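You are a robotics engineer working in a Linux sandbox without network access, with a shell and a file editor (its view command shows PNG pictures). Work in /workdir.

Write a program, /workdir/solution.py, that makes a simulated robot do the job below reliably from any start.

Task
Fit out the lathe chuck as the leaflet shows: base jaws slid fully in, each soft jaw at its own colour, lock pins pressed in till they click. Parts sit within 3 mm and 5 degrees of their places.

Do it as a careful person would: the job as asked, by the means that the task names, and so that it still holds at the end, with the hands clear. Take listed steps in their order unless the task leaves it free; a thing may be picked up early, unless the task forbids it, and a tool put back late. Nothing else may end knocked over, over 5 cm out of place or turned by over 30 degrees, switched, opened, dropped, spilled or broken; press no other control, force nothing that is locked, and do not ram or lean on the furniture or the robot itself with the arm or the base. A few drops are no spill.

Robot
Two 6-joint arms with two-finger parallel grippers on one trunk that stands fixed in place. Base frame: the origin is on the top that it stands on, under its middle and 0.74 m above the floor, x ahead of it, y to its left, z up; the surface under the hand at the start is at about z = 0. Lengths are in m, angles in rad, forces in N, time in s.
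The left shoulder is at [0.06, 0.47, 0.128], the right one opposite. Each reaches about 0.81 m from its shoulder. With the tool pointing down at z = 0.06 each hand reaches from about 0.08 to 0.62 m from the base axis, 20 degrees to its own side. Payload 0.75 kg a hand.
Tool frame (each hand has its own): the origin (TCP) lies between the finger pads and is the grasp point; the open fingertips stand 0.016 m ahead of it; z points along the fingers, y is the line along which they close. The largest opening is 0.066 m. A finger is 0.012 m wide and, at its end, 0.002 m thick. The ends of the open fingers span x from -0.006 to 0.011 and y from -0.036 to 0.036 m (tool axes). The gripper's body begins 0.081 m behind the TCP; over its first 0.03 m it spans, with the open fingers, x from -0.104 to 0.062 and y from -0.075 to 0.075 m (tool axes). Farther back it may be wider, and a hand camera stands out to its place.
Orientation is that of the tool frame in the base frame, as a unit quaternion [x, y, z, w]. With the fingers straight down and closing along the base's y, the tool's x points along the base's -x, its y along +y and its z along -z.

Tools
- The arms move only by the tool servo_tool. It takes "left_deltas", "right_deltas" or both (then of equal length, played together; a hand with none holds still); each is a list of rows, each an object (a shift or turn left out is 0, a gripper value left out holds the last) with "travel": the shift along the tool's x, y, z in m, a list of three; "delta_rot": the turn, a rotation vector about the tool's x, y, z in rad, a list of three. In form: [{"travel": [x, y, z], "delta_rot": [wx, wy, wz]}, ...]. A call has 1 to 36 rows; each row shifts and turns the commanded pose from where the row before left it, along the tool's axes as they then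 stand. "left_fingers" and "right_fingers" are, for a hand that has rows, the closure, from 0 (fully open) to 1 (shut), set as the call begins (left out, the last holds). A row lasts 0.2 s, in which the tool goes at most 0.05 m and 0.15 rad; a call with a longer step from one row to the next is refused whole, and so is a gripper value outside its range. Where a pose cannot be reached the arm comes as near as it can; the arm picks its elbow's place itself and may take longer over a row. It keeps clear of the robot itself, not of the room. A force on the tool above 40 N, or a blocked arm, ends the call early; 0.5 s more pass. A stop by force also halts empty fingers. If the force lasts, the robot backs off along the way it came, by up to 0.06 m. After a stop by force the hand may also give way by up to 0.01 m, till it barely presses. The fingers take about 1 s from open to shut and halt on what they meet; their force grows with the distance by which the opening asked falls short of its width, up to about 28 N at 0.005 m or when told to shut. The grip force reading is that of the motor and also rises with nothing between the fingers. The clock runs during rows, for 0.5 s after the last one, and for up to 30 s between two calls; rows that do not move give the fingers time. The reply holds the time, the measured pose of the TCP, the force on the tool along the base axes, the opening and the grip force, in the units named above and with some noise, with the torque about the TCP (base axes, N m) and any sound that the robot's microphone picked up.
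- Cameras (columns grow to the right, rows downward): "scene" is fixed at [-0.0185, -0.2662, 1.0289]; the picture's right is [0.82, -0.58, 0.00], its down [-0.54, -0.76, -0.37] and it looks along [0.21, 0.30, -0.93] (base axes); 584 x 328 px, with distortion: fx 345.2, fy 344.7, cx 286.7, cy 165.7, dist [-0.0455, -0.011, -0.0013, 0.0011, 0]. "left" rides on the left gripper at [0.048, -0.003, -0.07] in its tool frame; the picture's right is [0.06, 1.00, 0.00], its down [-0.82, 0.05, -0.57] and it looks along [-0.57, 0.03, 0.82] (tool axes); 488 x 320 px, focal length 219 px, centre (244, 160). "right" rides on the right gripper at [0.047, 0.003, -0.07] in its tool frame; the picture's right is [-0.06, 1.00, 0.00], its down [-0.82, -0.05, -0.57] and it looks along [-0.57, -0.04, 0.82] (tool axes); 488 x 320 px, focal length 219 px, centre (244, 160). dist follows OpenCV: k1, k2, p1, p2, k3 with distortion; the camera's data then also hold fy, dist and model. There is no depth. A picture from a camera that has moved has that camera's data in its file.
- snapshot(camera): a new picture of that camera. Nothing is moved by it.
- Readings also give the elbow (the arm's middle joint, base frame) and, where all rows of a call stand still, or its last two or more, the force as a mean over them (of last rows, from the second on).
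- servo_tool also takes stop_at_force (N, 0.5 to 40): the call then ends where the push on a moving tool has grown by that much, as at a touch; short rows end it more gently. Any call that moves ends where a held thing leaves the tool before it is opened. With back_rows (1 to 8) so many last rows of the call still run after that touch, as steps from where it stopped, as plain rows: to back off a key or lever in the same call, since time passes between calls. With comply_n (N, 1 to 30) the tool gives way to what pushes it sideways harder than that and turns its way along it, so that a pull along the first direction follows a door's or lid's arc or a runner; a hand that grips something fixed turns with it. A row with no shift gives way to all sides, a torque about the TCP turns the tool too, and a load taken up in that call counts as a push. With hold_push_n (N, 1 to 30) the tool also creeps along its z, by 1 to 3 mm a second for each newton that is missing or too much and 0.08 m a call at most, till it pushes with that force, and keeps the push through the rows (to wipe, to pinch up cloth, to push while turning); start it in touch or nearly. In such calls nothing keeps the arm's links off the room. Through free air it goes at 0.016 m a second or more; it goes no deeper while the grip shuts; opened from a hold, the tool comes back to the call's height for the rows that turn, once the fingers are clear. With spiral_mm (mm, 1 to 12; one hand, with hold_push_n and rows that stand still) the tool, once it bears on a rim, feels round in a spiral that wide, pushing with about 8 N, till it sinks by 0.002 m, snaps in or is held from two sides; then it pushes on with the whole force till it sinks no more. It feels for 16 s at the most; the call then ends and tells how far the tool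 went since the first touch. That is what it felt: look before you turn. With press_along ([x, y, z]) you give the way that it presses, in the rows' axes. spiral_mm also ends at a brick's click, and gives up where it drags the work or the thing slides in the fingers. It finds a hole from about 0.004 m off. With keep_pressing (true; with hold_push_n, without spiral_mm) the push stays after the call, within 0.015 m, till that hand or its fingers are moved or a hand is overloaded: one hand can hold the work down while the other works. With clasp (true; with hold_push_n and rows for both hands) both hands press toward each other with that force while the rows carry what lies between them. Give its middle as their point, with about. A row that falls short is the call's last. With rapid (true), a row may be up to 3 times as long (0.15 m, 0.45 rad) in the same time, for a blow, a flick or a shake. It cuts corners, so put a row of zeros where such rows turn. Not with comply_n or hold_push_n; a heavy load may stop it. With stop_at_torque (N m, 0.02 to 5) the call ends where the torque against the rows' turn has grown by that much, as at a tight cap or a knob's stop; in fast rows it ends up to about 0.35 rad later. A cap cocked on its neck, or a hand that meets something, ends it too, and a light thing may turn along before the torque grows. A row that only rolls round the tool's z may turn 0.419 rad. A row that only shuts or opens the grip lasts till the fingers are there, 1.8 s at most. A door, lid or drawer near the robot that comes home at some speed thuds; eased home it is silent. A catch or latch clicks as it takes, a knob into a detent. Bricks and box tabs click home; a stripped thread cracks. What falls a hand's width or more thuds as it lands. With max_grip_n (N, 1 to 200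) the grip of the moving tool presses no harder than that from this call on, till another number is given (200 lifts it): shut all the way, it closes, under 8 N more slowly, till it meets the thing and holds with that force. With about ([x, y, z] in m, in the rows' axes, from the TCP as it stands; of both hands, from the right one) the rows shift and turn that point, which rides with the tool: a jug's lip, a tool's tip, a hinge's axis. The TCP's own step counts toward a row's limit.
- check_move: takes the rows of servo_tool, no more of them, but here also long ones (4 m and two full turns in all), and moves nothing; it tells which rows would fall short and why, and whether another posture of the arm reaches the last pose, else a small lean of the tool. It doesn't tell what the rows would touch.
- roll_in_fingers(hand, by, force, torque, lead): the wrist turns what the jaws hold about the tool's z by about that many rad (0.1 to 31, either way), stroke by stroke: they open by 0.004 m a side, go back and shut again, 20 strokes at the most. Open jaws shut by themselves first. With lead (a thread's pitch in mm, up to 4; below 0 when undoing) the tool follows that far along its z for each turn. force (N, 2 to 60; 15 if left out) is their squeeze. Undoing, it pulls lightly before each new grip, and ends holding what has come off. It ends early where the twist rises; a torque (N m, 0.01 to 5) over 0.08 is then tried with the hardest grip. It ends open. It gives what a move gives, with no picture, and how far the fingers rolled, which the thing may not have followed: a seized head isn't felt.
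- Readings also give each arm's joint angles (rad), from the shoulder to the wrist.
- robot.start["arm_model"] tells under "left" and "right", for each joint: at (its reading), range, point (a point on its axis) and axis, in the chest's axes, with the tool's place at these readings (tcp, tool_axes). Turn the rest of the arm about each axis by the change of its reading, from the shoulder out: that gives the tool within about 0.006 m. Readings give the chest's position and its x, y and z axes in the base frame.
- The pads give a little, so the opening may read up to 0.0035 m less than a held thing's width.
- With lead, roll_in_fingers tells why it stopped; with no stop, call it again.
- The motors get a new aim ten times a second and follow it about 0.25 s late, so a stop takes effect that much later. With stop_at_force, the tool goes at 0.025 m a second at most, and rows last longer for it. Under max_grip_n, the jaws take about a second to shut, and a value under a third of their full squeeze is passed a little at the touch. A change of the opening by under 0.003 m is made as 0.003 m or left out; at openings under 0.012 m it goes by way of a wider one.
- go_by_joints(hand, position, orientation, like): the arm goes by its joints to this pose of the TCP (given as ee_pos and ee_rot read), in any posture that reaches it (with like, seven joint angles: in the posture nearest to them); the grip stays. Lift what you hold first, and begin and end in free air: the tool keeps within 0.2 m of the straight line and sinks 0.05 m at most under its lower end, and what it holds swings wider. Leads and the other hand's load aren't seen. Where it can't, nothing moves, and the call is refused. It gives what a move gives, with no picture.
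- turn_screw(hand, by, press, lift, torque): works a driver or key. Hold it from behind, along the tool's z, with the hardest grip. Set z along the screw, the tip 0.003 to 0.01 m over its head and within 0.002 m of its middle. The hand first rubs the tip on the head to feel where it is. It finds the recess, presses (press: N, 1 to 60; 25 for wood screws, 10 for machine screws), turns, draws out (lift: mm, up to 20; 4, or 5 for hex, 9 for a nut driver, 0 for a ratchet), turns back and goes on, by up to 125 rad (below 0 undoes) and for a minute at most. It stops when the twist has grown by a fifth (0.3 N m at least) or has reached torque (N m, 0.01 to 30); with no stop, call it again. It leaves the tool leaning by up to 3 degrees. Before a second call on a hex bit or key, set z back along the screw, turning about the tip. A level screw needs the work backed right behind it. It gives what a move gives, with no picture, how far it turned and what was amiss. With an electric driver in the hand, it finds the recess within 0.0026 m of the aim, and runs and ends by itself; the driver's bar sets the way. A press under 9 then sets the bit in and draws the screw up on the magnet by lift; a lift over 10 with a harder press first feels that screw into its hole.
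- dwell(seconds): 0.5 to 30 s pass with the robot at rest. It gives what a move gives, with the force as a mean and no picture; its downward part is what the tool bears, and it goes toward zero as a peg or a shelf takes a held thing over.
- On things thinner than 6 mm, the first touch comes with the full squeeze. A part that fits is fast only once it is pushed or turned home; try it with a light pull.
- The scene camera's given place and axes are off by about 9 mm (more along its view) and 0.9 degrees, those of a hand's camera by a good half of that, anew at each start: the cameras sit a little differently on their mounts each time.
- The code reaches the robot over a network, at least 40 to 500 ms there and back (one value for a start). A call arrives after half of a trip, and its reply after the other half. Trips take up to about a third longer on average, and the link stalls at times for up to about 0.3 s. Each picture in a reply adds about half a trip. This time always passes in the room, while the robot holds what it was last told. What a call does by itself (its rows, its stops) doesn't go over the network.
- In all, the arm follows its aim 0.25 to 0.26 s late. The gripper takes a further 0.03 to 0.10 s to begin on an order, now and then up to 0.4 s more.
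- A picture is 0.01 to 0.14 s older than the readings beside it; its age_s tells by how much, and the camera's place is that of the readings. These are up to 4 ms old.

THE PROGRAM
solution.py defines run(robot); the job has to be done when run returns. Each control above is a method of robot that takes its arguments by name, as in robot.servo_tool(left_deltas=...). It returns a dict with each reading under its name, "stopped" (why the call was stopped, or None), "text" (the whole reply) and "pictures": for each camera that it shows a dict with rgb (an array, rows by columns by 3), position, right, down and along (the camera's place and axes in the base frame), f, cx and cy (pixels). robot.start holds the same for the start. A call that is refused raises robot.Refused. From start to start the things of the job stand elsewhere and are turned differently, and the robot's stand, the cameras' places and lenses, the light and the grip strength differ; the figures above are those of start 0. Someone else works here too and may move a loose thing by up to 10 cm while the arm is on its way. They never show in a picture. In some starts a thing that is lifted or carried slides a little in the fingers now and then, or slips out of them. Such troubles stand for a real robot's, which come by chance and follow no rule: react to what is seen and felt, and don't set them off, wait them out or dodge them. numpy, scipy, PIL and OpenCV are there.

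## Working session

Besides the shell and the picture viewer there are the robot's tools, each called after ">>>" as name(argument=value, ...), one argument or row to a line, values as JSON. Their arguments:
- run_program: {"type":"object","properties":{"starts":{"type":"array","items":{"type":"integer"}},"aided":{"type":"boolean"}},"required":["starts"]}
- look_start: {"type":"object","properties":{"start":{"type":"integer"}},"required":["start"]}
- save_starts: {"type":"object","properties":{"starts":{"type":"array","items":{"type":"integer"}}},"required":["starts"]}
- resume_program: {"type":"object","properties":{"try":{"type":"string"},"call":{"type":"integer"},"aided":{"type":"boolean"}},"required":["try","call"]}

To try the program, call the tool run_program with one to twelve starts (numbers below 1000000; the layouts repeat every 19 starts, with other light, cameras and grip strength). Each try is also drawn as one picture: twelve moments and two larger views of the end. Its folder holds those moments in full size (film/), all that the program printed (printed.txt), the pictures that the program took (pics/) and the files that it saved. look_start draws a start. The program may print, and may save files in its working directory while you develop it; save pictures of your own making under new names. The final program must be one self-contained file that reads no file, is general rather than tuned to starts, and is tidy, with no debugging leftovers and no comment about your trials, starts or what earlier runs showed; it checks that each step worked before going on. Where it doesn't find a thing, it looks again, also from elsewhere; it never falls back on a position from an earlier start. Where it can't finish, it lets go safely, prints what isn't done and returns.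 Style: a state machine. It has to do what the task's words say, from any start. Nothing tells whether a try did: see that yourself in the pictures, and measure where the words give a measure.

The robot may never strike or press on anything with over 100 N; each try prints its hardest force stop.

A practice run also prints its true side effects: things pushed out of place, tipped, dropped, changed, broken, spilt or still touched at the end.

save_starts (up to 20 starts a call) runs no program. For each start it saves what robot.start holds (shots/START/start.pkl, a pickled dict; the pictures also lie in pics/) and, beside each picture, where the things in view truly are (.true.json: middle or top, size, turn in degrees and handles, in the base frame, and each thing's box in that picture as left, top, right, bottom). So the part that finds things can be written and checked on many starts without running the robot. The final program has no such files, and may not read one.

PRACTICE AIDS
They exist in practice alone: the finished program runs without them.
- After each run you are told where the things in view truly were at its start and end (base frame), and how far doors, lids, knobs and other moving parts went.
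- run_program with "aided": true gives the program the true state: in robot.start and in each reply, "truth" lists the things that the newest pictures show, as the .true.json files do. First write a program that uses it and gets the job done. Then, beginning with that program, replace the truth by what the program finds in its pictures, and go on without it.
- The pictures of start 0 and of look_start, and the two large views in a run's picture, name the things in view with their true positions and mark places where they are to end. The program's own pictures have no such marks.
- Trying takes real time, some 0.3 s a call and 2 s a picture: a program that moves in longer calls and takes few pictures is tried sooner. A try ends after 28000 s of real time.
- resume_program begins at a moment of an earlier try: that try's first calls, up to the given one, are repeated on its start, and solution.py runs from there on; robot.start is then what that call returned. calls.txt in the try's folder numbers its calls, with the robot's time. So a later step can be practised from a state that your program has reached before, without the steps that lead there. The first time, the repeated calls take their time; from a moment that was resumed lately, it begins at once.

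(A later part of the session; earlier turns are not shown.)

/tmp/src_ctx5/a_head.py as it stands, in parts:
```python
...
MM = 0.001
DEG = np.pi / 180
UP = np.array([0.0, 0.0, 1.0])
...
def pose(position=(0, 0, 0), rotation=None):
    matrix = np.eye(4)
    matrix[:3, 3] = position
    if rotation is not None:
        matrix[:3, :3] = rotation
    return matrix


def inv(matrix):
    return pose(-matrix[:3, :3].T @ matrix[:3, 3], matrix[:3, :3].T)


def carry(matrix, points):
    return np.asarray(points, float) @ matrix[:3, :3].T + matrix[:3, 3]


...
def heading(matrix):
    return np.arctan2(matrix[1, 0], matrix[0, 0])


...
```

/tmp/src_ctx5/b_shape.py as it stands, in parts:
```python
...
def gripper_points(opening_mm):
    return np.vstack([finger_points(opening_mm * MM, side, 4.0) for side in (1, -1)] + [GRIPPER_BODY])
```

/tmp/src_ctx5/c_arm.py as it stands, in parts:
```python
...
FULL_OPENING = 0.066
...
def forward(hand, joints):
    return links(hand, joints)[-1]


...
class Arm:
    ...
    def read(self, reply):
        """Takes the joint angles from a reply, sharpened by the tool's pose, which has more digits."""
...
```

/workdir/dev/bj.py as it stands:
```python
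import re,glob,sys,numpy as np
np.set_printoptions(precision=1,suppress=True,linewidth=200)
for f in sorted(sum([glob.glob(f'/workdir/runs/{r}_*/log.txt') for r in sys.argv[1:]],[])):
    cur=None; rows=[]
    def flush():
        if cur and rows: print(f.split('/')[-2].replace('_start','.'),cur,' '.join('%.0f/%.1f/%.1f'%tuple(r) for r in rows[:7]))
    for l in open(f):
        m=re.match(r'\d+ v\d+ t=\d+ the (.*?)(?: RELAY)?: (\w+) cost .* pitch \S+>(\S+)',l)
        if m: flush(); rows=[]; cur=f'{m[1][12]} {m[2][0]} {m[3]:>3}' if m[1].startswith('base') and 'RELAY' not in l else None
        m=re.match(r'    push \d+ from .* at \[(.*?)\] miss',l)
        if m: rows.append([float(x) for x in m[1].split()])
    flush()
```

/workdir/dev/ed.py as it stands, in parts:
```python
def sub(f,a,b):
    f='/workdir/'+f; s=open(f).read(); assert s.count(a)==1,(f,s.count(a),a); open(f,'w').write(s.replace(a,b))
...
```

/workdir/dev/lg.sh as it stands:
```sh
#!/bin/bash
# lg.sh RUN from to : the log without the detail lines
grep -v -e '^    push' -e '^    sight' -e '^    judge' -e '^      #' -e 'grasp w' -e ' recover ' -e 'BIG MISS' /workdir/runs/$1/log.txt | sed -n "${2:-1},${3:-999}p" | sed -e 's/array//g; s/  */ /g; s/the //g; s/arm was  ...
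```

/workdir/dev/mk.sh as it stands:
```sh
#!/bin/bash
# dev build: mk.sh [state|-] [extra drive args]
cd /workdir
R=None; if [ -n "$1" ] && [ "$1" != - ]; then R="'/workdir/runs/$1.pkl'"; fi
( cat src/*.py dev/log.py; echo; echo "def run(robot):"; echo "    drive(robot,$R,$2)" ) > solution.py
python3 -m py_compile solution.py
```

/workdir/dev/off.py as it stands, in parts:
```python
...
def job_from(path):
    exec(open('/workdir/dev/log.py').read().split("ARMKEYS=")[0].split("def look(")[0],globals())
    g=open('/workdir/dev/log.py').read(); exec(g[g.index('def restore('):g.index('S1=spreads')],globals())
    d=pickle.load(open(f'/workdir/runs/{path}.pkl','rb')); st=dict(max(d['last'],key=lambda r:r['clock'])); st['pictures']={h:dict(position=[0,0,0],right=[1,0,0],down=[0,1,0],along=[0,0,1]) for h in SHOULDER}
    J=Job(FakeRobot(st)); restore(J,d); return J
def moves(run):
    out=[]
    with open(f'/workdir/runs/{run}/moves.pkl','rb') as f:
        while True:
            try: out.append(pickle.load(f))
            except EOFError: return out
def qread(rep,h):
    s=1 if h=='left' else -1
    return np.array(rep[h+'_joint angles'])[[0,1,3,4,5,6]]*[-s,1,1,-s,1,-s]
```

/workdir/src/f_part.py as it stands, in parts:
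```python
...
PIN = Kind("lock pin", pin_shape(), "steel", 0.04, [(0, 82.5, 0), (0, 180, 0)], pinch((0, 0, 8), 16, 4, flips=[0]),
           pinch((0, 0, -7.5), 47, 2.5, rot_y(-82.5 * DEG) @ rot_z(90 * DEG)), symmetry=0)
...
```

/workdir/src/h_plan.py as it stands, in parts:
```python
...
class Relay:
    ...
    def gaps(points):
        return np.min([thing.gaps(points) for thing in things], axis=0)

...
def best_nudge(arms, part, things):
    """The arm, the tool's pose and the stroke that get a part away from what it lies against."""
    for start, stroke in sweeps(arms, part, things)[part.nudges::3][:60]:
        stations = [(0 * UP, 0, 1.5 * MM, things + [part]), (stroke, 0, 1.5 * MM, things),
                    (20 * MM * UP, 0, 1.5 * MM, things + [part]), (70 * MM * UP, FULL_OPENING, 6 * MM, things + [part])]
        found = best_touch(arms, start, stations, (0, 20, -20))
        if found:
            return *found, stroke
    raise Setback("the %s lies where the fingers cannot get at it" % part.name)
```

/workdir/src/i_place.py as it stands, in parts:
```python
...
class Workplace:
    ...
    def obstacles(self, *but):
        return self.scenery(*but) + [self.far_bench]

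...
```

```bash
cd /workdir; ls runs | tail -30; python3 dev/bj.py 021 | tail -60; cat dev/log.py
```

```text
018_start1
018_start15
018_start16
018_start2
018_start5
018_start6
018_start8
018_start9
019_start10
019_start15
019_start3
019_start4
019_start6
019_start7
020_start20
020_start21
020_start25
020_start34
021_start20
021_start21
021_start22
021_start23
021_start24
021_start26
021_start27
021_start28
021_start29
021_start30
021_start31
021_start32
021.20 b l  30 49/-0.1/2.5 49/0.0/-0.5 37/0.2/-0.2 18/-0.1/-0.2 -0/0.2/0.3
021.20 r l  -0 52/-0.5/6.2 52/-0.3/-0.2 40/-0.0/-0.1 22/-0.2/0.4 -2/0.7/0.6
021.20 g l  -0 51/0.1/9.1 51/0.6/1.6 45/0.2/1.3 45/1.1/2.0 70/2.0/1.0 52/0.4/6.7 51/0.3/1.0
021.21 b l  22 50/-0.4/0.8 52/-0.8/-0.4 39/-0.6/-0.5 21/-0.5/-0.4 0/0.1/0.0
021.21 r l  -0 55/0.1/6.4 43/-1.0/7.0 49/-0.7/-0.2 38/-0.7/-0.1 19/-0.6/0.2 -2/0.2/0.5
021.21 g l  -0 53/-0.5/7.1 53/-0.5/-0.6 41/-0.9/0.2 22/-0.9/0.0 -1/-0.1/0.6
021.22 b l  30 50/1.5/-0.5 53/0.8/-0.5 39/1.2/-0.6 21/0.9/-0.6 0/0.6/-0.4
021.22 r l  -0 51/-0.1/7.0 51/-0.2/-0.0 38/-0.2/0.6 21/-0.3/0.5 -1/-0.6/0.6
021.22 g l  -0 51/0.4/7.5 52/-0.1/0.2 37/0.2/0.8 20/0.2/0.7 -0/-0.0/0.9
021.23 b l   8 50/0.4/4.5 53/0.2/2.4 49/0.5/-0.3 40/0.5/-0.3 21/0.3/-0.0 -1/-0.5/0.2
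021.23 r l  -0 53/0.5/6.6 52/0.3/0.1 39/-0.2/0.4 21/-0.2/0.6 -0/-0.6/0.5
021.23 g l  -0 52/0.2/6.2 51/0.5/-0.9 39/0.2/-0.4 20/-0.0/0.0 -1/-0.6/0.3
021.24 r r   7 53/0.4/5.0 53/-0.1/-0.2 41/-0.1/0.1 22/0.7/0.0 -0/0.7/0.5
021.24 b r  -0 51/0.1/5.9 51/0.3/-0.3 39/-0.0/0.1 21/0.1/0.2 -1/0.9/-0.1
021.24 g l   7 51/0.2/6.7 50/-0.6/0.1 38/-0.5/0.1 19/-0.6/0.1 -1/-0.9/0.3
021.26 b l   8 50/-1.7/-0.2 51/-1.4/-1.8 37/-1.2/-1.6 21/-1.2/-1.4 0/-1.1/-0.8
021.26 r l  -0 52/0.3/7.0 52/0.1/-0.5 46/0.2/-0.6 45/0.0/-1.0 70/0.7/-1.9 51/0.5/7.3 51/0.1/0.2
021.26 g l  -0 51/-0.1/6.5 51/-0.5/-0.1 38/-0.4/-0.1 19/-0.1/-0.3 -0/1.0/-0.5
021.27 b r  15 52/0.1/7.7 51/0.5/-0.1 37/0.4/0.1 20/0.4/0.4 0/0.0/0.1
021.27 r l  -0 53/0.5/6.1 49/0.4/0.6 36/0.1/0.1 18/0.4/0.3 -1/1.3/0.1
021.27 g l  -0 50/-0.1/9.8 51/-0.1/1.0 38/0.4/0.4 21/0.2/0.3 -0/0.3/0.2
021.28 b l  22 51/0.1/4.8 51/0.1/-0.4 39/0.5/-0.6 20/0.3/-0.1 0/-0.2/0.3
021.28 r l  -0 52/0.7/9.4 52/-0.1/0.2 41/-0.1/1.0 22/0.3/0.7 -1/0.3/0.4
021.28 g l  -8 51/0.1/8.4 50/-0.3/-0.4 37/-0.2/0.2 20/-0.2/0.2 -1/-0.2/-0.0
021.29 b l  22 50/0.5/5.3 50/0.6/1.7 38/0.2/-0.1 20/0.2/-0.3 0/-0.1/-0.2
021.29 r l  -0 52/-0.1/6.3 52/-0.0/-0.8 43/0.2/-0.2 27/-0.2/1.5 21/0.5/1.8 -3/-0.1/1.6
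021.29 g l  -0 52/0.1/8.0 50/0.3/1.0 44/0.3/0.3 29/1.1/1.9 29/0.2/1.7 26/0.4/1.7 70/-0.2/0.7
021.30 b l  22 51/0.0/4.7 51/-0.0/-0.1 38/-0.4/-0.4 20/-0.1/-0.6 0/-0.6/0.0
021.30 r l  -0 52/-0.0/5.6 51/0.2/0.1 40/0.6/0.3 20/-0.0/0.3 -1/0.2/-0.1
021.30 g l  -0 50/-0.6/7.7 50/-0.5/-0.9 38/-0.6/-0.2 22/-0.7/0.1 -1/-0.7/0.1
021.31 b l  22 49/0.3/0.7 52/-0.2/-0.5 38/-0.2/-0.4 20/-0.0/-0.5 0/0.2/-0.2
021.31 r l  -0 52/-0.1/9.1 52/-0.6/1.4 44/-0.2/1.3 31/-0.8/4.0 71/-2.2/4.9 52/0.2/5.9 52/0.5/0.2
021.31 g l  -0 52/-0.4/8.5 51/0.1/1.5 44/-0.5/1.1 41/-0.6/1.3 22/-0.5/0.9 -4/-0.3/2.1
021.32 b l  -0 52/0.4/5.9 51/0.4/0.5 39/0.0/0.5 22/0.1/0.2 -1/-0.5/0.3
021.32 g l  -0 50/-0.1/7.1 50/-0.2/-0.1 38/-0.0/0.5 19/-0.2/0.1 -2/0.2/0.7
021.32 r l  -7 51/-0.4/6.9 51/-0.1/-0.0 38/-0.3/0.1 22/-0.6/0.2 -1/0.1/0.2


import pickle, time, sys
np.set_printoptions(precision=1, suppress=True, linewidth=190)
LIMIT=6; LOG=[]; TAG=['']; CALLS=[0]; VERB=[1]
class Counting:
    def __init__(s,r): s.r=r; s.start=r.start; s.Refused=r.Refused
    def __getattr__(s,n):
        f=getattr(s.r,n)
        def g(**k):
            rep=f(**k); CALLS[0]+=1
            extra=[l for l in rep['text'].split('\n') if l and not l.startswith(('left_','right_','chest','clock','left joints','right joints'))] if n!='snapshot' else []
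            extra=[l for l in extra if not l.startswith('stops so far')]
            if extra: print('      #',CALLS[0],' '.join(extra)[:260])
            if n!='snapshot': pickle.dump((CALLS[0],k,{a:b for a,b in rep.items() if a not in('pictures','truth')},{a.hand:(a.aim.copy(),a.offsets.copy()) for a in JOB[0].arms}),open('moves.pkl','ab'))
            return rep
        return g
def look(self,arm):
    rep=self.robot.snapshot(camera=arm.hand); pic=rep['pictures'][arm.hand]
    e=dict(i=len(LOG),tag=TAG[0],hand=arm.hand,pic=pic,reading=arm.reading.copy(),opening=arm.opening,offsets=arm.offsets.copy(),mount=arm.mount.copy(),truth=rep.get('truth'),clock=arm.reply['clock'],
           load=arm.load and arm.load.name,hold=None if arm.hold is None else arm.hold.copy(),chuck=self.chuck.pose,slots=self.slots,parts=[(p.name,None if p.pose is None else p.pose.copy(),p.seat and p.seat.name) for p in self.parts],leaflet=self.leaflet.pose,call=CALLS[0],
           seat=self.seat and self.seat.name,part=self.part and self.parts.index(self.part))
    LOG.append(e); pickle.dump(e,open('views.pkl','ab'))
    v=View(arm,pic); v.i=e['i']; return v
Workplace.look=look
ARMKEYS=('offsets','mount','finger_mount','aim','doubt')
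def dump(J):
    d=dict(arms=[{k:copy.deepcopy(getattr(a,k)) for k in ARMKEYS} for a in J.arms],chuck=J.chuck.pose,slots=J.slots,leaflet=J.leaflet.pose,
           parts=[(p.pose,p.sharpness,p.seat and p.seat.name) for p in J.parts],places=[p.last_place for p in J.parts],fallen=[p.fallen for p in J.parts],done=[(s.done,s.clicked) for st in J.steps for s in st],last=[{k:v for k,v in a.reply.items() if k!='pictures'} for a in J.arms])
    pickle.dump(d,open(f'state{CALLS[0]}.pkl','wb'))
def restore(J,d):
    for a,v in zip(J.arms,d['arms']): a.__dict__.update(v)
    J.chuck.pose,J.slots,J.leaflet.pose=d['chuck'],d['slots'],d['leaflet']; J.steps=chuck_seats(J.chuck.pose,J.slots); seats=[s for st in J.steps for s in st]
    for s,dn in zip(seats,d['done']): s.done,s.clicked=dn if type(dn)==tuple else (dn,False); s.checked=s.done
    for p,pl in zip(J.parts,d.get('places',[])): p.last_place=pl
    for p,f in zip(J.parts,d.get('fallen',[])): p.fallen=f
    for p,(T,sh,sn) in zip(J.parts,d['parts']):
        p.pose,p.sharpness=T,sh
        if sn: p.seat=[s for s in seats if s.name==sn][0]; p.seat.part=p
S1=spreads(1,1)
def pitch_of(T): return np.degrees(np.arctan2(T[2,0],-T[2,2]))
_sl=Job.sight_load
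def sight_load(self):
    h=self.arm.hold; r=_sl(self); g=self.move.put.goal
    print('    sight',len(LOG)-1,r,'hold',pose_step(inv(h)@self.arm.hold)/S1,'drift',(pose_step(inv(g)@self.drift@g)/S1)[:3]); return r
Job.sight_load=sight_load
_judge=Job.judge
def judge(self,view,seat,drift,*h):
    r=_judge(self,view,seat,drift,*h); print('    judge',len(LOG)-1,seat.name,r,carry(inv(seat.pose),seat.part.pose[:3,3])/MM if r else '',seat.done); return r
Job.judge=judge
_follow=Arm.follow; JOB=[None]
def follow(self,path,opening=None,free=True,**k):
    T0=self.tool; r=_follow(self,path,opening,free,**k); J=JOB[0]
    m=(self.tool[:3,3]-forward(self.hand,path[-1])[:3,3])/MM
    if free and r and norm(m)>9: print('    BIG MISS',CALLS[0],m,'q',np.degrees(path[-1]),'err',np.degrees(self.joints-path[-1]))
    if not free:
        want=forward(self.hand,path[-1]); seat=J.move.put.seat if J.move else J.seat
        at=carry(inv(J.drift@seat.pose),(self.tool@self.hold)[:3,3] if TAG[0]!='press' else carry(self.tool,[0.0035,0,0.016])-[0,0,PIN_HEAD])
        print('    push',CALLS[0],'from',carry(inv(J.drift@seat.pose),(T0@self.hold)[:3,3])/MM if TAG[0]=='insert' else '','at',at/MM,'miss',(self.tool[:3,3]-want[:3,3])/MM,'F',np.array(self.reply[self.hand+'_ft_force']),'w %.1f'%(self.opening/MM))
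    return r
Arm.follow=follow
_locate=locate
def locate(views,kind,place,reach,others,expected):
    t0=time.process_time(); r=_locate(views,kind,place,reach,others,expected)
    pickle.dump(dict(views=[v.i for v in views],kind=kind.name,place=place,reach=reach,others=[(o.name,o.pose) for o in others],expected=expected,result=r),open('locates.pkl','ab'))
    print('    locate',kind.name,[v.i for v in views],place/MM,reach/MM,'->',None if r is None else (r[:3,3]/MM,'up',r[2,:3]),'cpu %.1f'%(time.process_time()-t0)); return r
TORTURE=[0,0,0]; _travel=Workplace.travel; RNG=[None]
def travel(self,arm,joints,opening=None):
    seat=self.seat
    if arm.load and TORTURE[0] and self.move.put.seat is seat and not hasattr(seat,'tortured'):
        seat.tortured=True
        if RNG[0].random()<TORTURE[0]:
            load=carry(arm.hold,np.vstack([arm.load.corners,arm.load.shape.points[::6]])); path=find_path(arm.hand,arm.joints,joints,arm.opening,self.obstacles(arm.load),load)
            if path:
                k=max(1,int(len(path)*RNG[0].uniform(*TORTURE[1:]))); arm.follow(path[:k]); print('    TORTURE at',(arm.tool@arm.hold)[:3,3]/MM)
                rest=path[k:k+4] or path[-1:]
                try: arm.follow(rest,min(arm.opening+0.02,0.066))
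                except Setback: pass
                arm.set_opening(0); raise Setback('torture')
    return _travel(self,arm,joints,opening)
Workplace.travel=travel
def drive(robot,resume=None,torture=(0,0,0),limit=1700):
    TORTURE[:]=torture; RNG[0]=np.random.default_rng(int(abs(robot.start['left_ee_pos'][0]*1e5+robot.start['right_ee_pos'][1]*3e5)))
    if resume:
        robot.start['pictures']={h:dict(position=[0,0,0],right=[1,0,0],down=[0,1,0],along=[0,0,1]) for h in SHOULDER}
        d=pickle.load(open(resume,'rb')); CALLS[0]=int(resume.split('state')[-1][:-4])
        robot.start.update({k:v for k,v in max(d['last'],key=lambda r:r['clock']).items() if k not in robot.start})
    J=JOB[0]=Job(Counting(robot)); state=J.get_bearings; notes=[]; out=sys.stdout; sys.stdout=open('log.txt','w',buffering=1)
    if resume: restore(J,d); state=J.choose
    try:
      while state:
        TAG[0]=state.__name__; t0=time.process_time(); now=lambda:f"{CALLS[0]} v{len(LOG)} t={max(a.reply['clock'] for a in J.arms):.0f}"
        if TAG[0]=='choose': dump(J)
        if TAG[0] in ('search','press','push_home','inspect','recover','finish','nudge','look_closely','adapt','lay_aside'): print(now(),TAG[0],J.seat and J.seat.name,'|',J.part and J.part.name)
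        if TAG[0] in ('search','push_home','nudge','adapt','lay_aside'): notes.append(TAG[0])
        try: nxt=state()
        except (Setback,robot.Refused) as e:
            print(now(),'SETBACK in',TAG[0],str(e)[:110]); notes.append(f'[{CALLS[0]} {TAG[0]}: {e}]'.replace('the ','').replace('arm was stopped: stopped in ','').replace('held thing left tool','DROP').split('; commanded')[0][:70]); nxt=J.recover
            if J.seat: J.seat.setbacks+=1
        if TAG[0]=='choose' and nxt and nxt.__name__=='approach':
            m=J.move; print(f"{now()} {J.seat.name}{'' if m.put.seat is J.seat else ' RELAY'}: {m.take.arm.hand} cost {m.cost:.1f} {m.take.cost:.1f}+{m.put.cost:.1f} pitch {-pitch_of(m.take.start@inv(m.take.hold.pose)):.0f}>{-pitch_of(m.put.goal@inv(m.take.hold.pose)):.0f} cpu {time.process_time()-t0:.1f}")
            if m.put.seat is not J.seat: notes.append('relay')
        if TAG[0]=='grasp': a=J.arm; print('    grasp w %.1f'%(a.opening/MM),pose_step(a.hold@inv(J.move.take.hold.pose))/S1)
        state=nxt
        if J.clock>limit or len(notes)>60: notes.append('LIMIT'); break
    finally:
        sys.stdout=out; print(''.join('+' if s.done else '-' for st in J.steps for s in st),*notes[:24])
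```

```bash
cd /workdir; dev/lg.sh 021_start20 1 400 | grep -n -i -e nudge -e setback -e 'look_closely' -e search | head -30; echo; dev/lg.sh 021_start24 1 400 | head -120
```

```text
1:67 v31 t=184 search work stop | base jaw
6:172 v51 t=386 SETBACK in insert base jaw at green is blocked
15:338 v79 t=714 look_closely lock pin at red | lock pin
16:342 v81 t=727 nudge lock pin at red | lock pin
17:353 v82 t=764 search lock pin at red | lock pin

66 v30 t=169 work stop: left cost 1.5 0.4+1.0 pitch 15>15
84 v34 t=205 base jaw at blue RELAY: left cost 3.3 0.1+0.2 pitch -0>-0
104 v37 t=243 base jaw at red: right cost 2.4 0.9+1.2 pitch 8>7
132 v41 t=301 base jaw at blue RELAY: left cost 3.3 0.2+0.1 pitch -0>-0
135 v42 t=314 base jaw at blue RELAY: left cost 3.0 0.1+0.1 pitch 0>-0
153 v45 t=350 base jaw at blue: right cost 2.0 0.8+0.9 pitch 0>-0
184 v49 t=417 base jaw at green: left cost 2.3 0.3+1.8 pitch 8>7
210 v53 t=472 green soft jaw RELAY: right cost 2.0 0.4+0.4 pitch -0>-0
226 v56 t=506 green soft jaw: right cost 1.3 0.5+0.5 pitch 7>8
242 v59 t=542 SETBACK in insert green soft jaw is blocked
256 v62 t=560 search red soft jaw | lock pin
258 v63 t=566 red soft jaw: right cost 0.6 0.3+0.1 pitch 0>-0
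267 v64 t=583 SETBACK in grasp right  row 7 (right hand): held thing left tool; commanded pose is 
269 v64 t=586 search red soft jaw | red soft jaw
 locate red soft jaw [64, 65, 66] [ 264.8 -202.6 15. ] 60.0 -> (([ 275.1, -199.3, -2.2]), 'up', ([-0., 0., 1.]))
 locate red soft jaw [64, 65, 66, 67, 68, 69] [ 275. -199.6 9.7] 15.0 -> (([ 274.9, -199.3, -1.5]), 'up', ([-0., 0., 1.]))
281 v70 t=616 red soft jaw: right cost 0.6 0.4+0.2 pitch 7>7
301 v74 t=658 push_home red soft jaw | red soft jaw
310 v75 t=682 blue soft jaw: right cost 0.4 0.2+0.1 pitch -0>-0
331 v79 t=722 lock pin at green: right cost 3.7 2.4+1.1 pitch -8>-7
352 v83 t=767 press lock pin at green | lock pin
363 v84 t=787 lock pin at red: right cost 11.7 4.0+7.6 pitch -15>67
388 v88 t=828 press lock pin at red | lock pin
396 v89 t=848 lock pin at blue RELAY: right cost 9.2 0.8+0.7 pitch -7>-7
413 v92 t=881 lock pin at blue: right cost 7.6 3.2+4.3 pitch -37>45
421 v94 t=900 adapt lock pin at blue | lock pin
434 v97 t=922 press lock pin at blue | lock pin
442 v98 t=938 inspect lock pin at blue | lock pin
444 v99 t=940 finish lock pin at blue | lock pin
```

```bash
cd /workdir; dev/lg.sh 021_start20 1 400; ls runs/021_start20 | head -50; cat dev/v.py
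```

```text
67 v31 t=184 search work stop | base jaw
77 v36 t=207 work stop: left cost 0.6 0.1+0.4 pitch -0>-0
97 v40 t=242 base jaw at blue: left cost 5.4 1.5+3.5 pitch 30>30
123 v44 t=294 base jaw at red: left cost 1.2 0.1+1.0 pitch -0>-0
148 v48 t=339 base jaw at green: left cost 2.0 0.9+0.9 pitch 0>-0
172 v51 t=386 SETBACK in insert base jaw at green is blocked
186 v54 t=411 green soft jaw: right cost 1.7 0.7+0.7 pitch 15>15
208 v58 t=456 red soft jaw: right cost 0.6 0.2+0.2 pitch 0>-0
229 v62 t=488 blue soft jaw: right cost 0.6 0.2+0.1 pitch 0>-0
250 v66 t=523 lock pin at green: right cost 7.7 3.2+4.4 pitch -37>45
273 v70 t=569 press lock pin at green | lock pin
286 v71 t=598 lock pin at blue RELAY: right cost 10.3 1.8+0.9 pitch -8>-7
302 v74 t=648 lock pin at blue: right cost 7.7 3.2+4.4 pitch -37>45
327 v78 t=692 press lock pin at blue | lock pin
338 v79 t=714 look_closely lock pin at red | lock pin
342 v81 t=727 nudge lock pin at red | lock pin
353 v82 t=764 search lock pin at red | lock pin
 locate lock pin [82, 83, 84] [ 408.4 -276. 15. ] 60.0 -> (([ 381.7, -248.5, 10.1]), 'up', ([ 0.9, -0.3, 0.2]))
 locate lock pin [82, 83, 84, 85, 86, 87] [ 378.1 -255. 8.7] 15.0 -> (([ 382. , -248.2, 9.4]), 'up', ([ 0.9, -0.3, 0.1]))
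365 v88 t=791 lock pin at red: right cost 7.8 2.4+5.2 pitch -30>53
385 v92 t=832 press lock pin at red | lock pin
393 v93 t=852 inspect lock pin at red | lock pin
395 v94 t=854 finish lock pin at red | lock pin
calls.txt
film
film.png
locates.pkl
log.txt
moves.pkl
pics
printed.txt
solution.py
state123.pkl
state148.pkl
state186.pkl
state208.pkl
state229.pkl
state250.pkl
state273.pkl
state286.pkl
state302.pkl
state327.pkl
state338.pkl
state342.pkl
state353.pkl
state365.pkl
state385.pkl
state393.pkl
state395.pkl
state67.pkl
state77.pkl
state97.pkl
views.pkl
exec(open('/workdir/dev/off.py').read())
a=sys.argv; o=dict(x.split('=') for x in a[3:])
show(a[1],[int(x) for x in a[2].split(',')],int(o.get('cols',3)),float(o.get('sc',1)),o.get('ov','1')=='1',int(o['box']) if 'box' in o else None)
```

```bash
cd /workdir; python3 dev/v.py 021_start20 79,80,81,82,83,84 cols=3; echo done
```

```text
done
```

View /workdir/view/a.png

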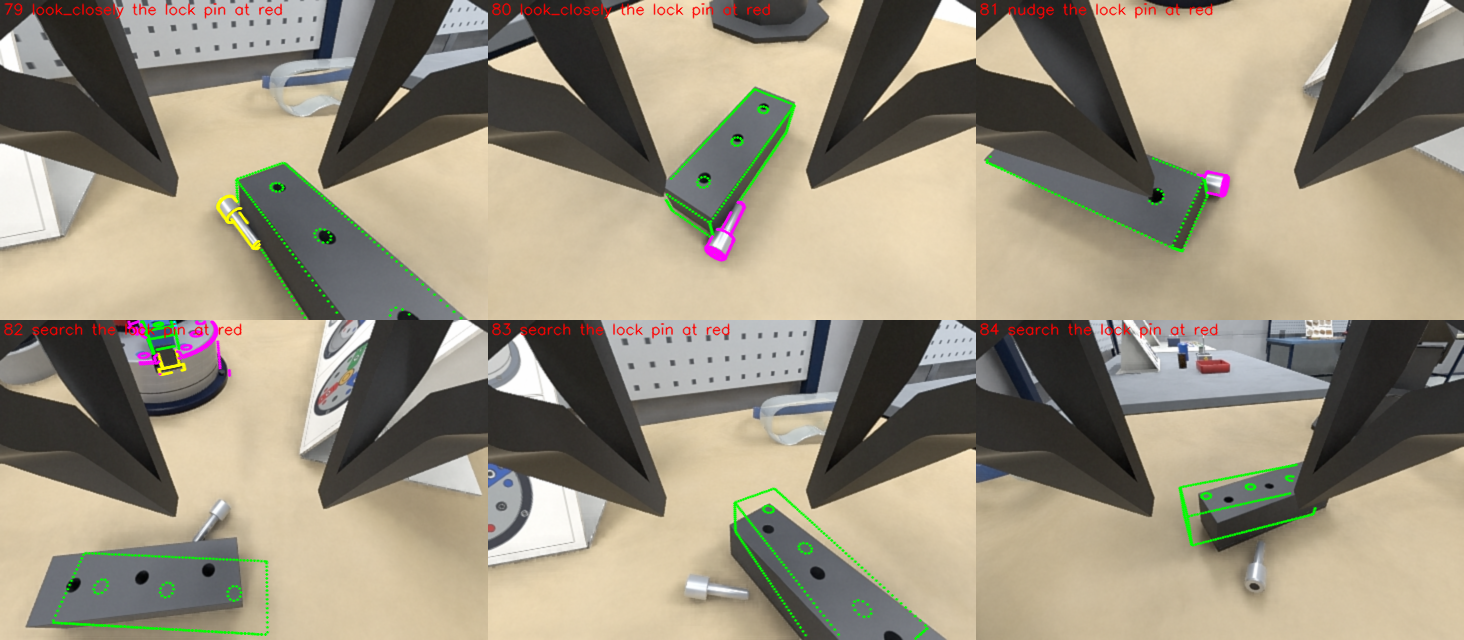

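```bash
cd /workdir; grep -A14 -n 'nudge' runs/021_start20/log.txt | cut -c1-230; sed -n 343,355p runs/021_start20/calls.txt | cut -c1-250; cat dev/off.py
```

```text
113:342 v81 t=727 nudge the lock pin at red | lock pin
114-    push 352 from  at [-211.8  260.1  -98.7] miss [ 0.9 -0.   0.7] F [1.4 1.7 0.4] w 0.0
115-353 v82 t=764 search the lock pin at red | lock pin
116-    locate lock pin [82, 83, 84] [ 408.4 -276.    15. ] 60.0 -> (array([ 381.7, -248.5,   10.1]), 'up', array([ 0.9, -0.3,  0.2])) cpu 3.8
117-    locate lock pin [82, 83, 84, 85, 86, 87] [ 378.1 -255.     8.7] 15.0 -> (array([ 382. , -248.2,    9.4]), 'up', array([ 0.9, -0.3,  0.1])) cpu 5.7
118-365 v88 t=791 the lock pin at red: right cost 7.8 2.4+5.2 pitch -30>53 cpu 0.7
119-    grasp w 14.6 [-0.6  0.  -0.5  0.  -0.3  0. ]
120-    judge 89 the red soft jaw True [ 0.1 -0.2 -0. ] True
121-    sight 89 True hold [-0.8  0.1 -0.1  0.2  2.  -0. ] drift [ 0.1 -1.  -0.5]
122-    judge 90 the red soft jaw True [ 1.  -0.3 -0.1] True
123-    sight 90 True hold [ 0.3 -0.1 -0.1  0.   0.7 -0. ] drift [ 0.2 -1.  -0.6]
124-    push 380 from [ 0.9 -0.1 35.9] at [ 0.7 -0.2 27.7] miss [0.3 0.1 1.1] F [ 0.2  0.4 -0.8] w 14.4
125-    push 381 from [ 0.7 -0.2 27.7] at [ 0.  -0.3 15.1] miss [0.9 0.2 2.6] F [ 1.1 -0.6  0. ] w 14.4
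126-    judge 91 the lock pin at red True [ 1.  0. 15.] False
127-385 v92 t=832 press the lock pin at red | lock pin
343 741.7 s servo_tool
344 744.0 s servo_tool
345 744.1 s snapshot
346 746.5 s servo_tool
347 749.8 s servo_tool
348 751.0 s servo_tool
349 752.2 s servo_tool
350 753.4 s servo_tool
351 755.9 s servo_tool
352 760.7 s servo_tool
353 763.5 s servo_tool
354 765.8 s servo_tool
355 765.8 s snapshot
# offline helpers: loads the src parts
import glob,pickle,json,sys,time
for _f in sorted(glob.glob('/workdir/src/[a-z]_*.py')): exec(compile(open(_f).read(),_f,'exec'))
np.set_printoptions(precision=2, suppress=True, linewidth=190)
class FakeRobot:
    def __init__(s,start): s.start=start
def arms_of(start):
    r=FakeRobot(start); return {h:Arm(r,h) for h in ('left','right')}
def shot(n): return pickle.load(open(f'/workdir/shots/{n}/start.pkl','rb'))
def draw(v,items=(),sc=2,box=None,gm=0.8,text='',mask=False,at=None):
    im=(255*np.clip(v.rgb[:,:,::-1],0,1)**gm).astype(np.uint8); im=cv2.resize(im,None,fx=sc,fy=sc,interpolation=cv2.INTER_CUBIC); c=None
    if mask:
        for k in cv2.findContours(np.uint8(v.fingers),cv2.RETR_LIST,cv2.CHAIN_APPROX_NONE)[0]: cv2.polylines(im,[np.int32((k+.5)*sc)],True,(255,0,255),1)
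    for it,col in zip(items,itertools.cycle([(0,255,0),(0,255,255),(255,0,255),(255,255,0)])):
        s,T=it[:2]; _,uv,_=v.outline(s,T,it[2] if len(it)>2 else (),masked=len(s.firsts)>0); uv=(uv+.5)*sc-.5
        for u in uv:
            if np.abs(u).max()<1e4: cv2.circle(im,(int(u[0]*16),int(u[1]*16)),12,col,-1,cv2.LINE_AA,4)
        if c is None and len(uv): c=(uv.min(0)+uv.max(0))/2
    if box:
        c=np.array(im.shape[1::-1])/2 if c is None else c
        if at is not None: c=v.project(at)*sc
        c=np.clip(c,box/2,np.array(im.shape[1::-1])-box/2); im=im[int(c[1]-box/2):int(c[1]-box/2)+box,int(c[0]-box/2):int(c[0]-box/2)+box]
    im=im[::-1,::-1].copy(); cv2.putText(im,text,(3,14),0,0.5,(0,0,255),1,cv2.LINE_AA); return im
def sheet(ims,cols,out='/workdir/view/a.png'):
    ims=list(ims)
    while len(ims)%cols: ims.append(np.zeros_like(ims[0]))
    cv2.imwrite(out,np.vstack([np.hstack(ims[i:i+cols]) for i in range(0,len(ims),cols)]))
def entries(run):
    out=[]
    with open(f'/workdir/runs/{run}/views.pkl','rb') as f:
        while True:
            try: out.append(pickle.load(f))
            except EOFError: return out
class A0: pass
def view_of(e,cal=None):
    a=A0(); a.hand=e['hand']; a.reading=e['reading']; a.opening=e['opening']; a.offsets,a.mount=cal[a.hand] if cal else (e['offsets'],e['mount']); v=View(a,e['pic']); v.e=e; return v
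def dataset(run,tags):
    end=pickle.load(open(f'/workdir/runs/{run}/end.pkl','rb')); return [view_of(e,end['cal']) for e in entries(run) if e['tag'] in tags],end
RUNS=['010_start0']+['011_start%d'%n for n in (1,4,5,13,16,17)]
KINDS={k.name:k for k in [STAND,STOP,BASE_JAW,PIN,*SOFT_JAWS.values()]}
def show(run,idx,cols=3,sc=1,overlay=True,box=None):
    E=entries(run); ims=[]
    for i in idx:
        e=E[i]; v=view_of(e); items=[]
        if overlay:
            th=[Thing(p[0],KINDS[p[0]].shape,p[1]) for p in e['parts'] if p[1] is not None]
            if e['load']: th=[Thing('l',KINDS[e['load']].shape,v.tool@e['hold'])]+th
            if e['chuck'] is not None: th.append(Thing('c',CHUCK,e['chuck']))
            items=[(t.shape,t.pose,[o for o in th if o is not t]) for t in th if carry(inv(v.camera),t.pose[:3,3])[2]>0.02]
        ims.append(draw(v,items,sc,box,text=f"{i} {e['tag']} {e.get('seat') or ''}",at=carry(v.tool,[0,0,0.025]) if box else None))
    sheet(ims,cols)
def job_from(path):
    exec(open('/workdir/dev/log.py').read().split("ARMKEYS=")[0].split("def look(")[0],globals())
    g=open('/workdir/dev/log.py').read(); exec(g[g.index('def restore('):g.index('S1=spreads')],globals())
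    d=pickle.load(open(f'/workdir/runs/{path}.pkl','rb')); st=dict(max(d['last'],key=lambda r:r['clock'])); st['pictures']={h:dict(position=[0,0,0],right=[1,0,0],down=[0,1,0],along=[0,0,1]) for h in SHOULDER}
    J=Job(FakeRobot(st)); restore(J,d); return J
def moves(run):
    out=[]
    with open(f'/workdir/runs/{run}/moves.pkl','rb') as f:
        while True:
            try: out.append(pickle.load(f))
            except EOFError: return out
def qread(rep,h):
    s=1 if h=='left' else -1
    return np.array(rep[h+'_joint angles'])[[0,1,3,4,5,6]]*[-s,1,1,-s,1,-s]
```

```bash
cd /workdir; cat > /tmp/n.py <<'E'
exec(open('/workdir/dev/off.py').read())
J=job_from('021_start20/state342')
st=J.parts[0]; pin=[p for p in J.parts if p.kind is PIN and not p.seat][0]
print('stand',st.pose[:3,3]/MM,heading(st.pose)/DEG,'pin',pin.pose[:3,3]/MM,pin.pose[:3,2])
arm,tool,stroke=best_nudge(J.arms,pin,J.obstacles(pin))
print(arm.hand,tool[:3,3]/MM,tool[:3,2],stroke/MM, 'in stand frame',carry(inv(st.pose),carry(tool,[0.0035,0,0.016]))/MM,stroke@st.pose[:3,:3]/MM)
print('pin in stand',carry(inv(st.pose),pin.pose[:3,3])/MM,pin.pose[:3,2]@st.pose[:3,:3])
for c,k,rep,aa in moves('021_start20'):
    if 344<=c<=353:
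        q=qread(rep,'right')+aa['right'][1]; T=forward('right',q)
        print(c,carry(inv(st.pose),carry(T,[0.0035,0,0.016]))/MM,'gap %.1f'%(st.gaps(carry(T,gripper_points(round(rep['right_gripper_width']/MM)))).min()/MM),rep['right_ft_force'],rep['stopped'])
E
python3 /tmp/n.py
```

```text
stand [ 364.7 -319.2    1.2] 93.76727542351816 pin [ 426.4 -285.1    8.3] [1.  0.2 0.1]
right [ 448.4 -292.2   20.7] [ 0.1 -0.2 -1. ] [-39.6  39.6   0. ] in stand frame [ 15.8 -88.1   4.1] [42.1 36.9  0.2]
pin in stand [ 29.9 -63.8   7. ] [ 0.1 -1.   0.1]
344 [ 12.9 -85.   71.9] gap 32.5 [-1.2, -0.8, -0.5] None
346 [ 13.5 -86.1  72.4] gap 32.8 [-1.3, 0.6, -1.0] None
347 [ 16.1 -86.3  25. ] gap 3.9 [0.3, 0.4, -0.3] None
348 [ 15.2 -84.5  23.4] gap 2.5 [-1.4, -0.8, -0.8] None
349 [ 16.4 -88.2  26.2] gap 5.1 [0.6, -0.5, 0.4] None
350 [ 15.3 -85.8  24.5] gap 3.4 [-1.0, -1.0, -0.6] None
351 [ 15.5 -86.2   5.6] gap 2.9 [-1.7, -1.3, -0.5] None
352 [ 56.9 -50.3   4.9] gap 19.7 [1.4, 1.7, 0.4] None
353 [ 54.3 -51.9  72.1] gap 33.4 [-0.3, 0.0, -0.2] None
```

```bash
cd /workdir; cat > /tmp/e.py <<'E'
exec(open('/workdir/dev/ed.py').read())
sub('h_plan',"""        stations = [(0 * UP, 0, 1.5 * MM, things + [part]), (stroke, 0, 1.5 * MM, things),
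                    (20 * MM * UP, 0, 1.5 * MM, things + [part]), (70 * MM * UP, FULL_OPENING, 6 * MM, things + [part])]
""","""        stations = [(0 * UP, 0, 1.5 * MM, things + [part])]
        stations += [(share * stroke, 0, 1.5 * MM, things) for share in (1, 0.2, 0.4, 0.6, 0.8)]
        stations += [(20 * MM * UP, 0, 1.5 * MM, things + [part]), (70 * MM * UP, FULL_OPENING, 6 * MM, things + [part])]
""")
E
cat dev/ed.py; python3 /tmp/e.py; python3 /tmp/n.py | head -3
cat > /tmp/l.py <<'E'
exec(open('/workdir/dev/off.py').read())
import os
for r in sorted(glob.glob('/workdir/runs/021_*')):
    n=int(r.split('start')[1]); fs=sorted(glob.glob(r+'/state*.pkl'),key=lambda f:int(f.split('state')[-1][:-4]))
    d=pickle.load(open(fs[0],'rb')); L=d['leaflet']
    tr=[t for f in glob.glob(f'/workdir/shots/{n%19}/*.true.json')+glob.glob(f'/workdir/shots/{n%19}/pics/*.true.json') for t in (lambda j:j if isinstance(j,list) else j.get('things',j))(json.load(open(f)))]
    print(n,L[:3,3]/MM,heading(L)/DEG,[ {k:v for k,v in t.items() if k!='box'} for t in tr if 'leaf' in str(t)][:1])
E
python3 /tmp/l.py 2>&1 | cut -c1-260
```

```text
def sub(f,a,b):
    f='/workdir/'+f; s=open(f).read(); assert s.count(a)==1,(f,s.count(a),a); open(f,'w').write(s.replace(a,b))
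def between(f,a,z,b):
    f='/workdir/'+f; s=open(f).read(); i=s.index(a); j=s.index(z,i) if z else len(s); open(f,'w').write(s[:i]+b+s[j:])
stand [ 364.7 -319.2    1.2] 93.76727542351816 pin [ 426.4 -285.1    8.3] [1.  0.2 0.1]
right [ 448.4 -292.2   20.7] [ 0.1 -0.2 -1. ] [-39.6  39.6   0. ] in stand frame [ 15.8 -88.1   4.1] [42.1 36.9  0.2]
pin in stand [ 29.9 -63.8   7. ] [ 0.1 -1.   0.1]
20 [602.88  38.41   0.  ] -10.5 [{'name': 'leaflet', 'centre': [0.587, 0.04, 0.133], 'size': [0.42, 0.193, 0.265], 'yaw': -99.0, 'tilt': 0, 'foot_top_z': [0.0, 0.265]}]
21 [612.2  152.43   0.  ] -4.5 [{'name': 'leaflet', 'centre': [0.6, 0.155, 0.133], 'size': [0.42, 0.193, 0.265], 'yaw': -95.0, 'tilt': 0, 'foot_top_z': [0.0, 0.265]}]
22 [527.31 -75.1    0.  ] -9.0 [{'name': 'leaflet', 'centre': [0.531, -0.062, 0.133], 'size': [0.42, 0.193, 0.265], 'yaw': -99.0, 'tilt': 0, 'foot_top_z': [0.0, 0.265]}]
23 [528.53 -20.59   0.  ] 16.5 [{'name': 'leaflet', 'centre': [0.524, -0.024, 0.133], 'size': [0.42, 0.193, 0.265], 'yaw': -75.0, 'tilt': 0, 'foot_top_z': [0.0, 0.265]}]
24 [587.67  11.4    0.  ] -7.499999999999999 []
26 [548.53  60.59   0.  ] -16.5 [{'name': 'leaflet', 'centre': [0.543, 0.059, 0.133], 'size': [0.42, 0.193, 0.265], 'yaw': -107.0, 'tilt': 0, 'foot_top_z': [0.0, 0.265]}]
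27 [640.2   20.43   0.  ] -4.5 [{'name': 'leaflet', 'centre': [0.626, 0.018, 0.133], 'size': [0.42, 0.193, 0.265], 'yaw': -94.0, 'tilt': 0, 'foot_top_z': [0.0, 0.265]}]
28 [579.78  21.82   0.  ] 18.0 []
29 [624.47  54.53   0.  ] 1.5 [{'name': 'leaflet', 'centre': [0.62, 0.048, 0.133], 'size': [0.42, 0.193, 0.265], 'yaw': -88.0, 'tilt': 0, 'foot_top_z': [0.0, 0.265]}]
30 [611.97 -61.91   0.  ] 6.0 [{'name': 'leaflet', 'centre': [0.606, -0.069, 0.133], 'size': [0.42, 0.193, 0.265], 'yaw': -85.0, 'tilt': 0, 'foot_top_z': [0.0, 0.265]}]
31 [603.67  28.6    0.  ] 7.499999999999999 [{'name': 'leaflet', 'centre': [0.605, 0.021, 0.133], 'size': [0.42, 0.193, 0.265], 'yaw': -84.0, 'tilt': 0, 'foot_top_z': [0.0, 0.265]}]
32 [535.67 139.4    0.  ] -7.499999999999999 [{'name': 'leaflet', 'centre': [0.535, 0.133, 0.133], 'size': [0.42, 0.193, 0.265], 'yaw': -97.0, 'tilt': 0, 'foot_top_z': [0.0, 0.265]}]Traceback (most recent call last):
  File "/tmp/e.py", line 2, in <module>
    sub('h_plan',"""        stations = [(0 * UP, 0, 1.5 * MM, things + [part]), (stroke, 0, 1.5 * MM, things),
    ~~~^^^^^^^^^^^^^^^^^^^^^^^^^^^^^^^^^^^^^^^^^^^^^^^^^^^^^^^^^^^^^^^^^^^^^^^^^^^^^^^^^^^^^^^^^^^^^^^^^^^^^^^
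                        (20 * MM * UP, 0, 1.5 * MM, things + [part]), (70 * MM * UP, FULL_OPENING, 6 * MM, things + [part])]
                        ^^^^^^^^^^^^^^^^^^^^^^^^^^^^^^^^^^^^^^^^^^^^^^^^^^^^^^^^^^^^^^^^^^^^^^^^^^^^^^^^^^^^^^^^^^^^^^^^^^^^
    ...<2 lines>...
            stations += [(20 * MM * UP, 0, 1.5 * MM, things + [part]), (70 * MM * UP, FULL_OPENING, 6 * MM, things + [part])]
            ^^^^^^^^^^^^^^^^^^^^^^^^^^^^^^^^^^^^^^^^^^^^^^^^^^^^^^^^^^^^^^^^^^^^^^^^^^^^^^^^^^^^^^^^^^^^^^^^^^^^^^^^^^^^^^^^^
    """)
    ^^^^
  File "<string>", line 2, in sub
FileNotFoundError: [Errno 2] No such file or directory: '/workdir/h_plan'
```

```bash
cd /workdir; sed -i "s#sub('h_plan'#sub('src/h_plan.py'#" /tmp/e.py; python3 /tmp/e.py; time python3 /tmp/n.py | head -3; dev/mk.sh - "(0,0,0),2600"; tail -3 solution.py
```

```text
stand [ 364.7 -319.2    1.2] 93.76727542351816 pin [ 426.4 -285.1    8.3] [1.  0.2 0.1]
right [ 450.1 -288.7   19.7] [-0.  -0.4 -0.9] [-39.6  39.6   0. ] in stand frame [ 16.8 -89.2   4.1] [42.1 36.9  0.2]
pin in stand [ 29.9 -63.8   7. ] [ 0.1 -1.   0.1]

def run(robot):
    drive(robot,None,(0,0,0),2600)
real	0m3.095s
user	0m3.158s
sys	0m0.089s
```

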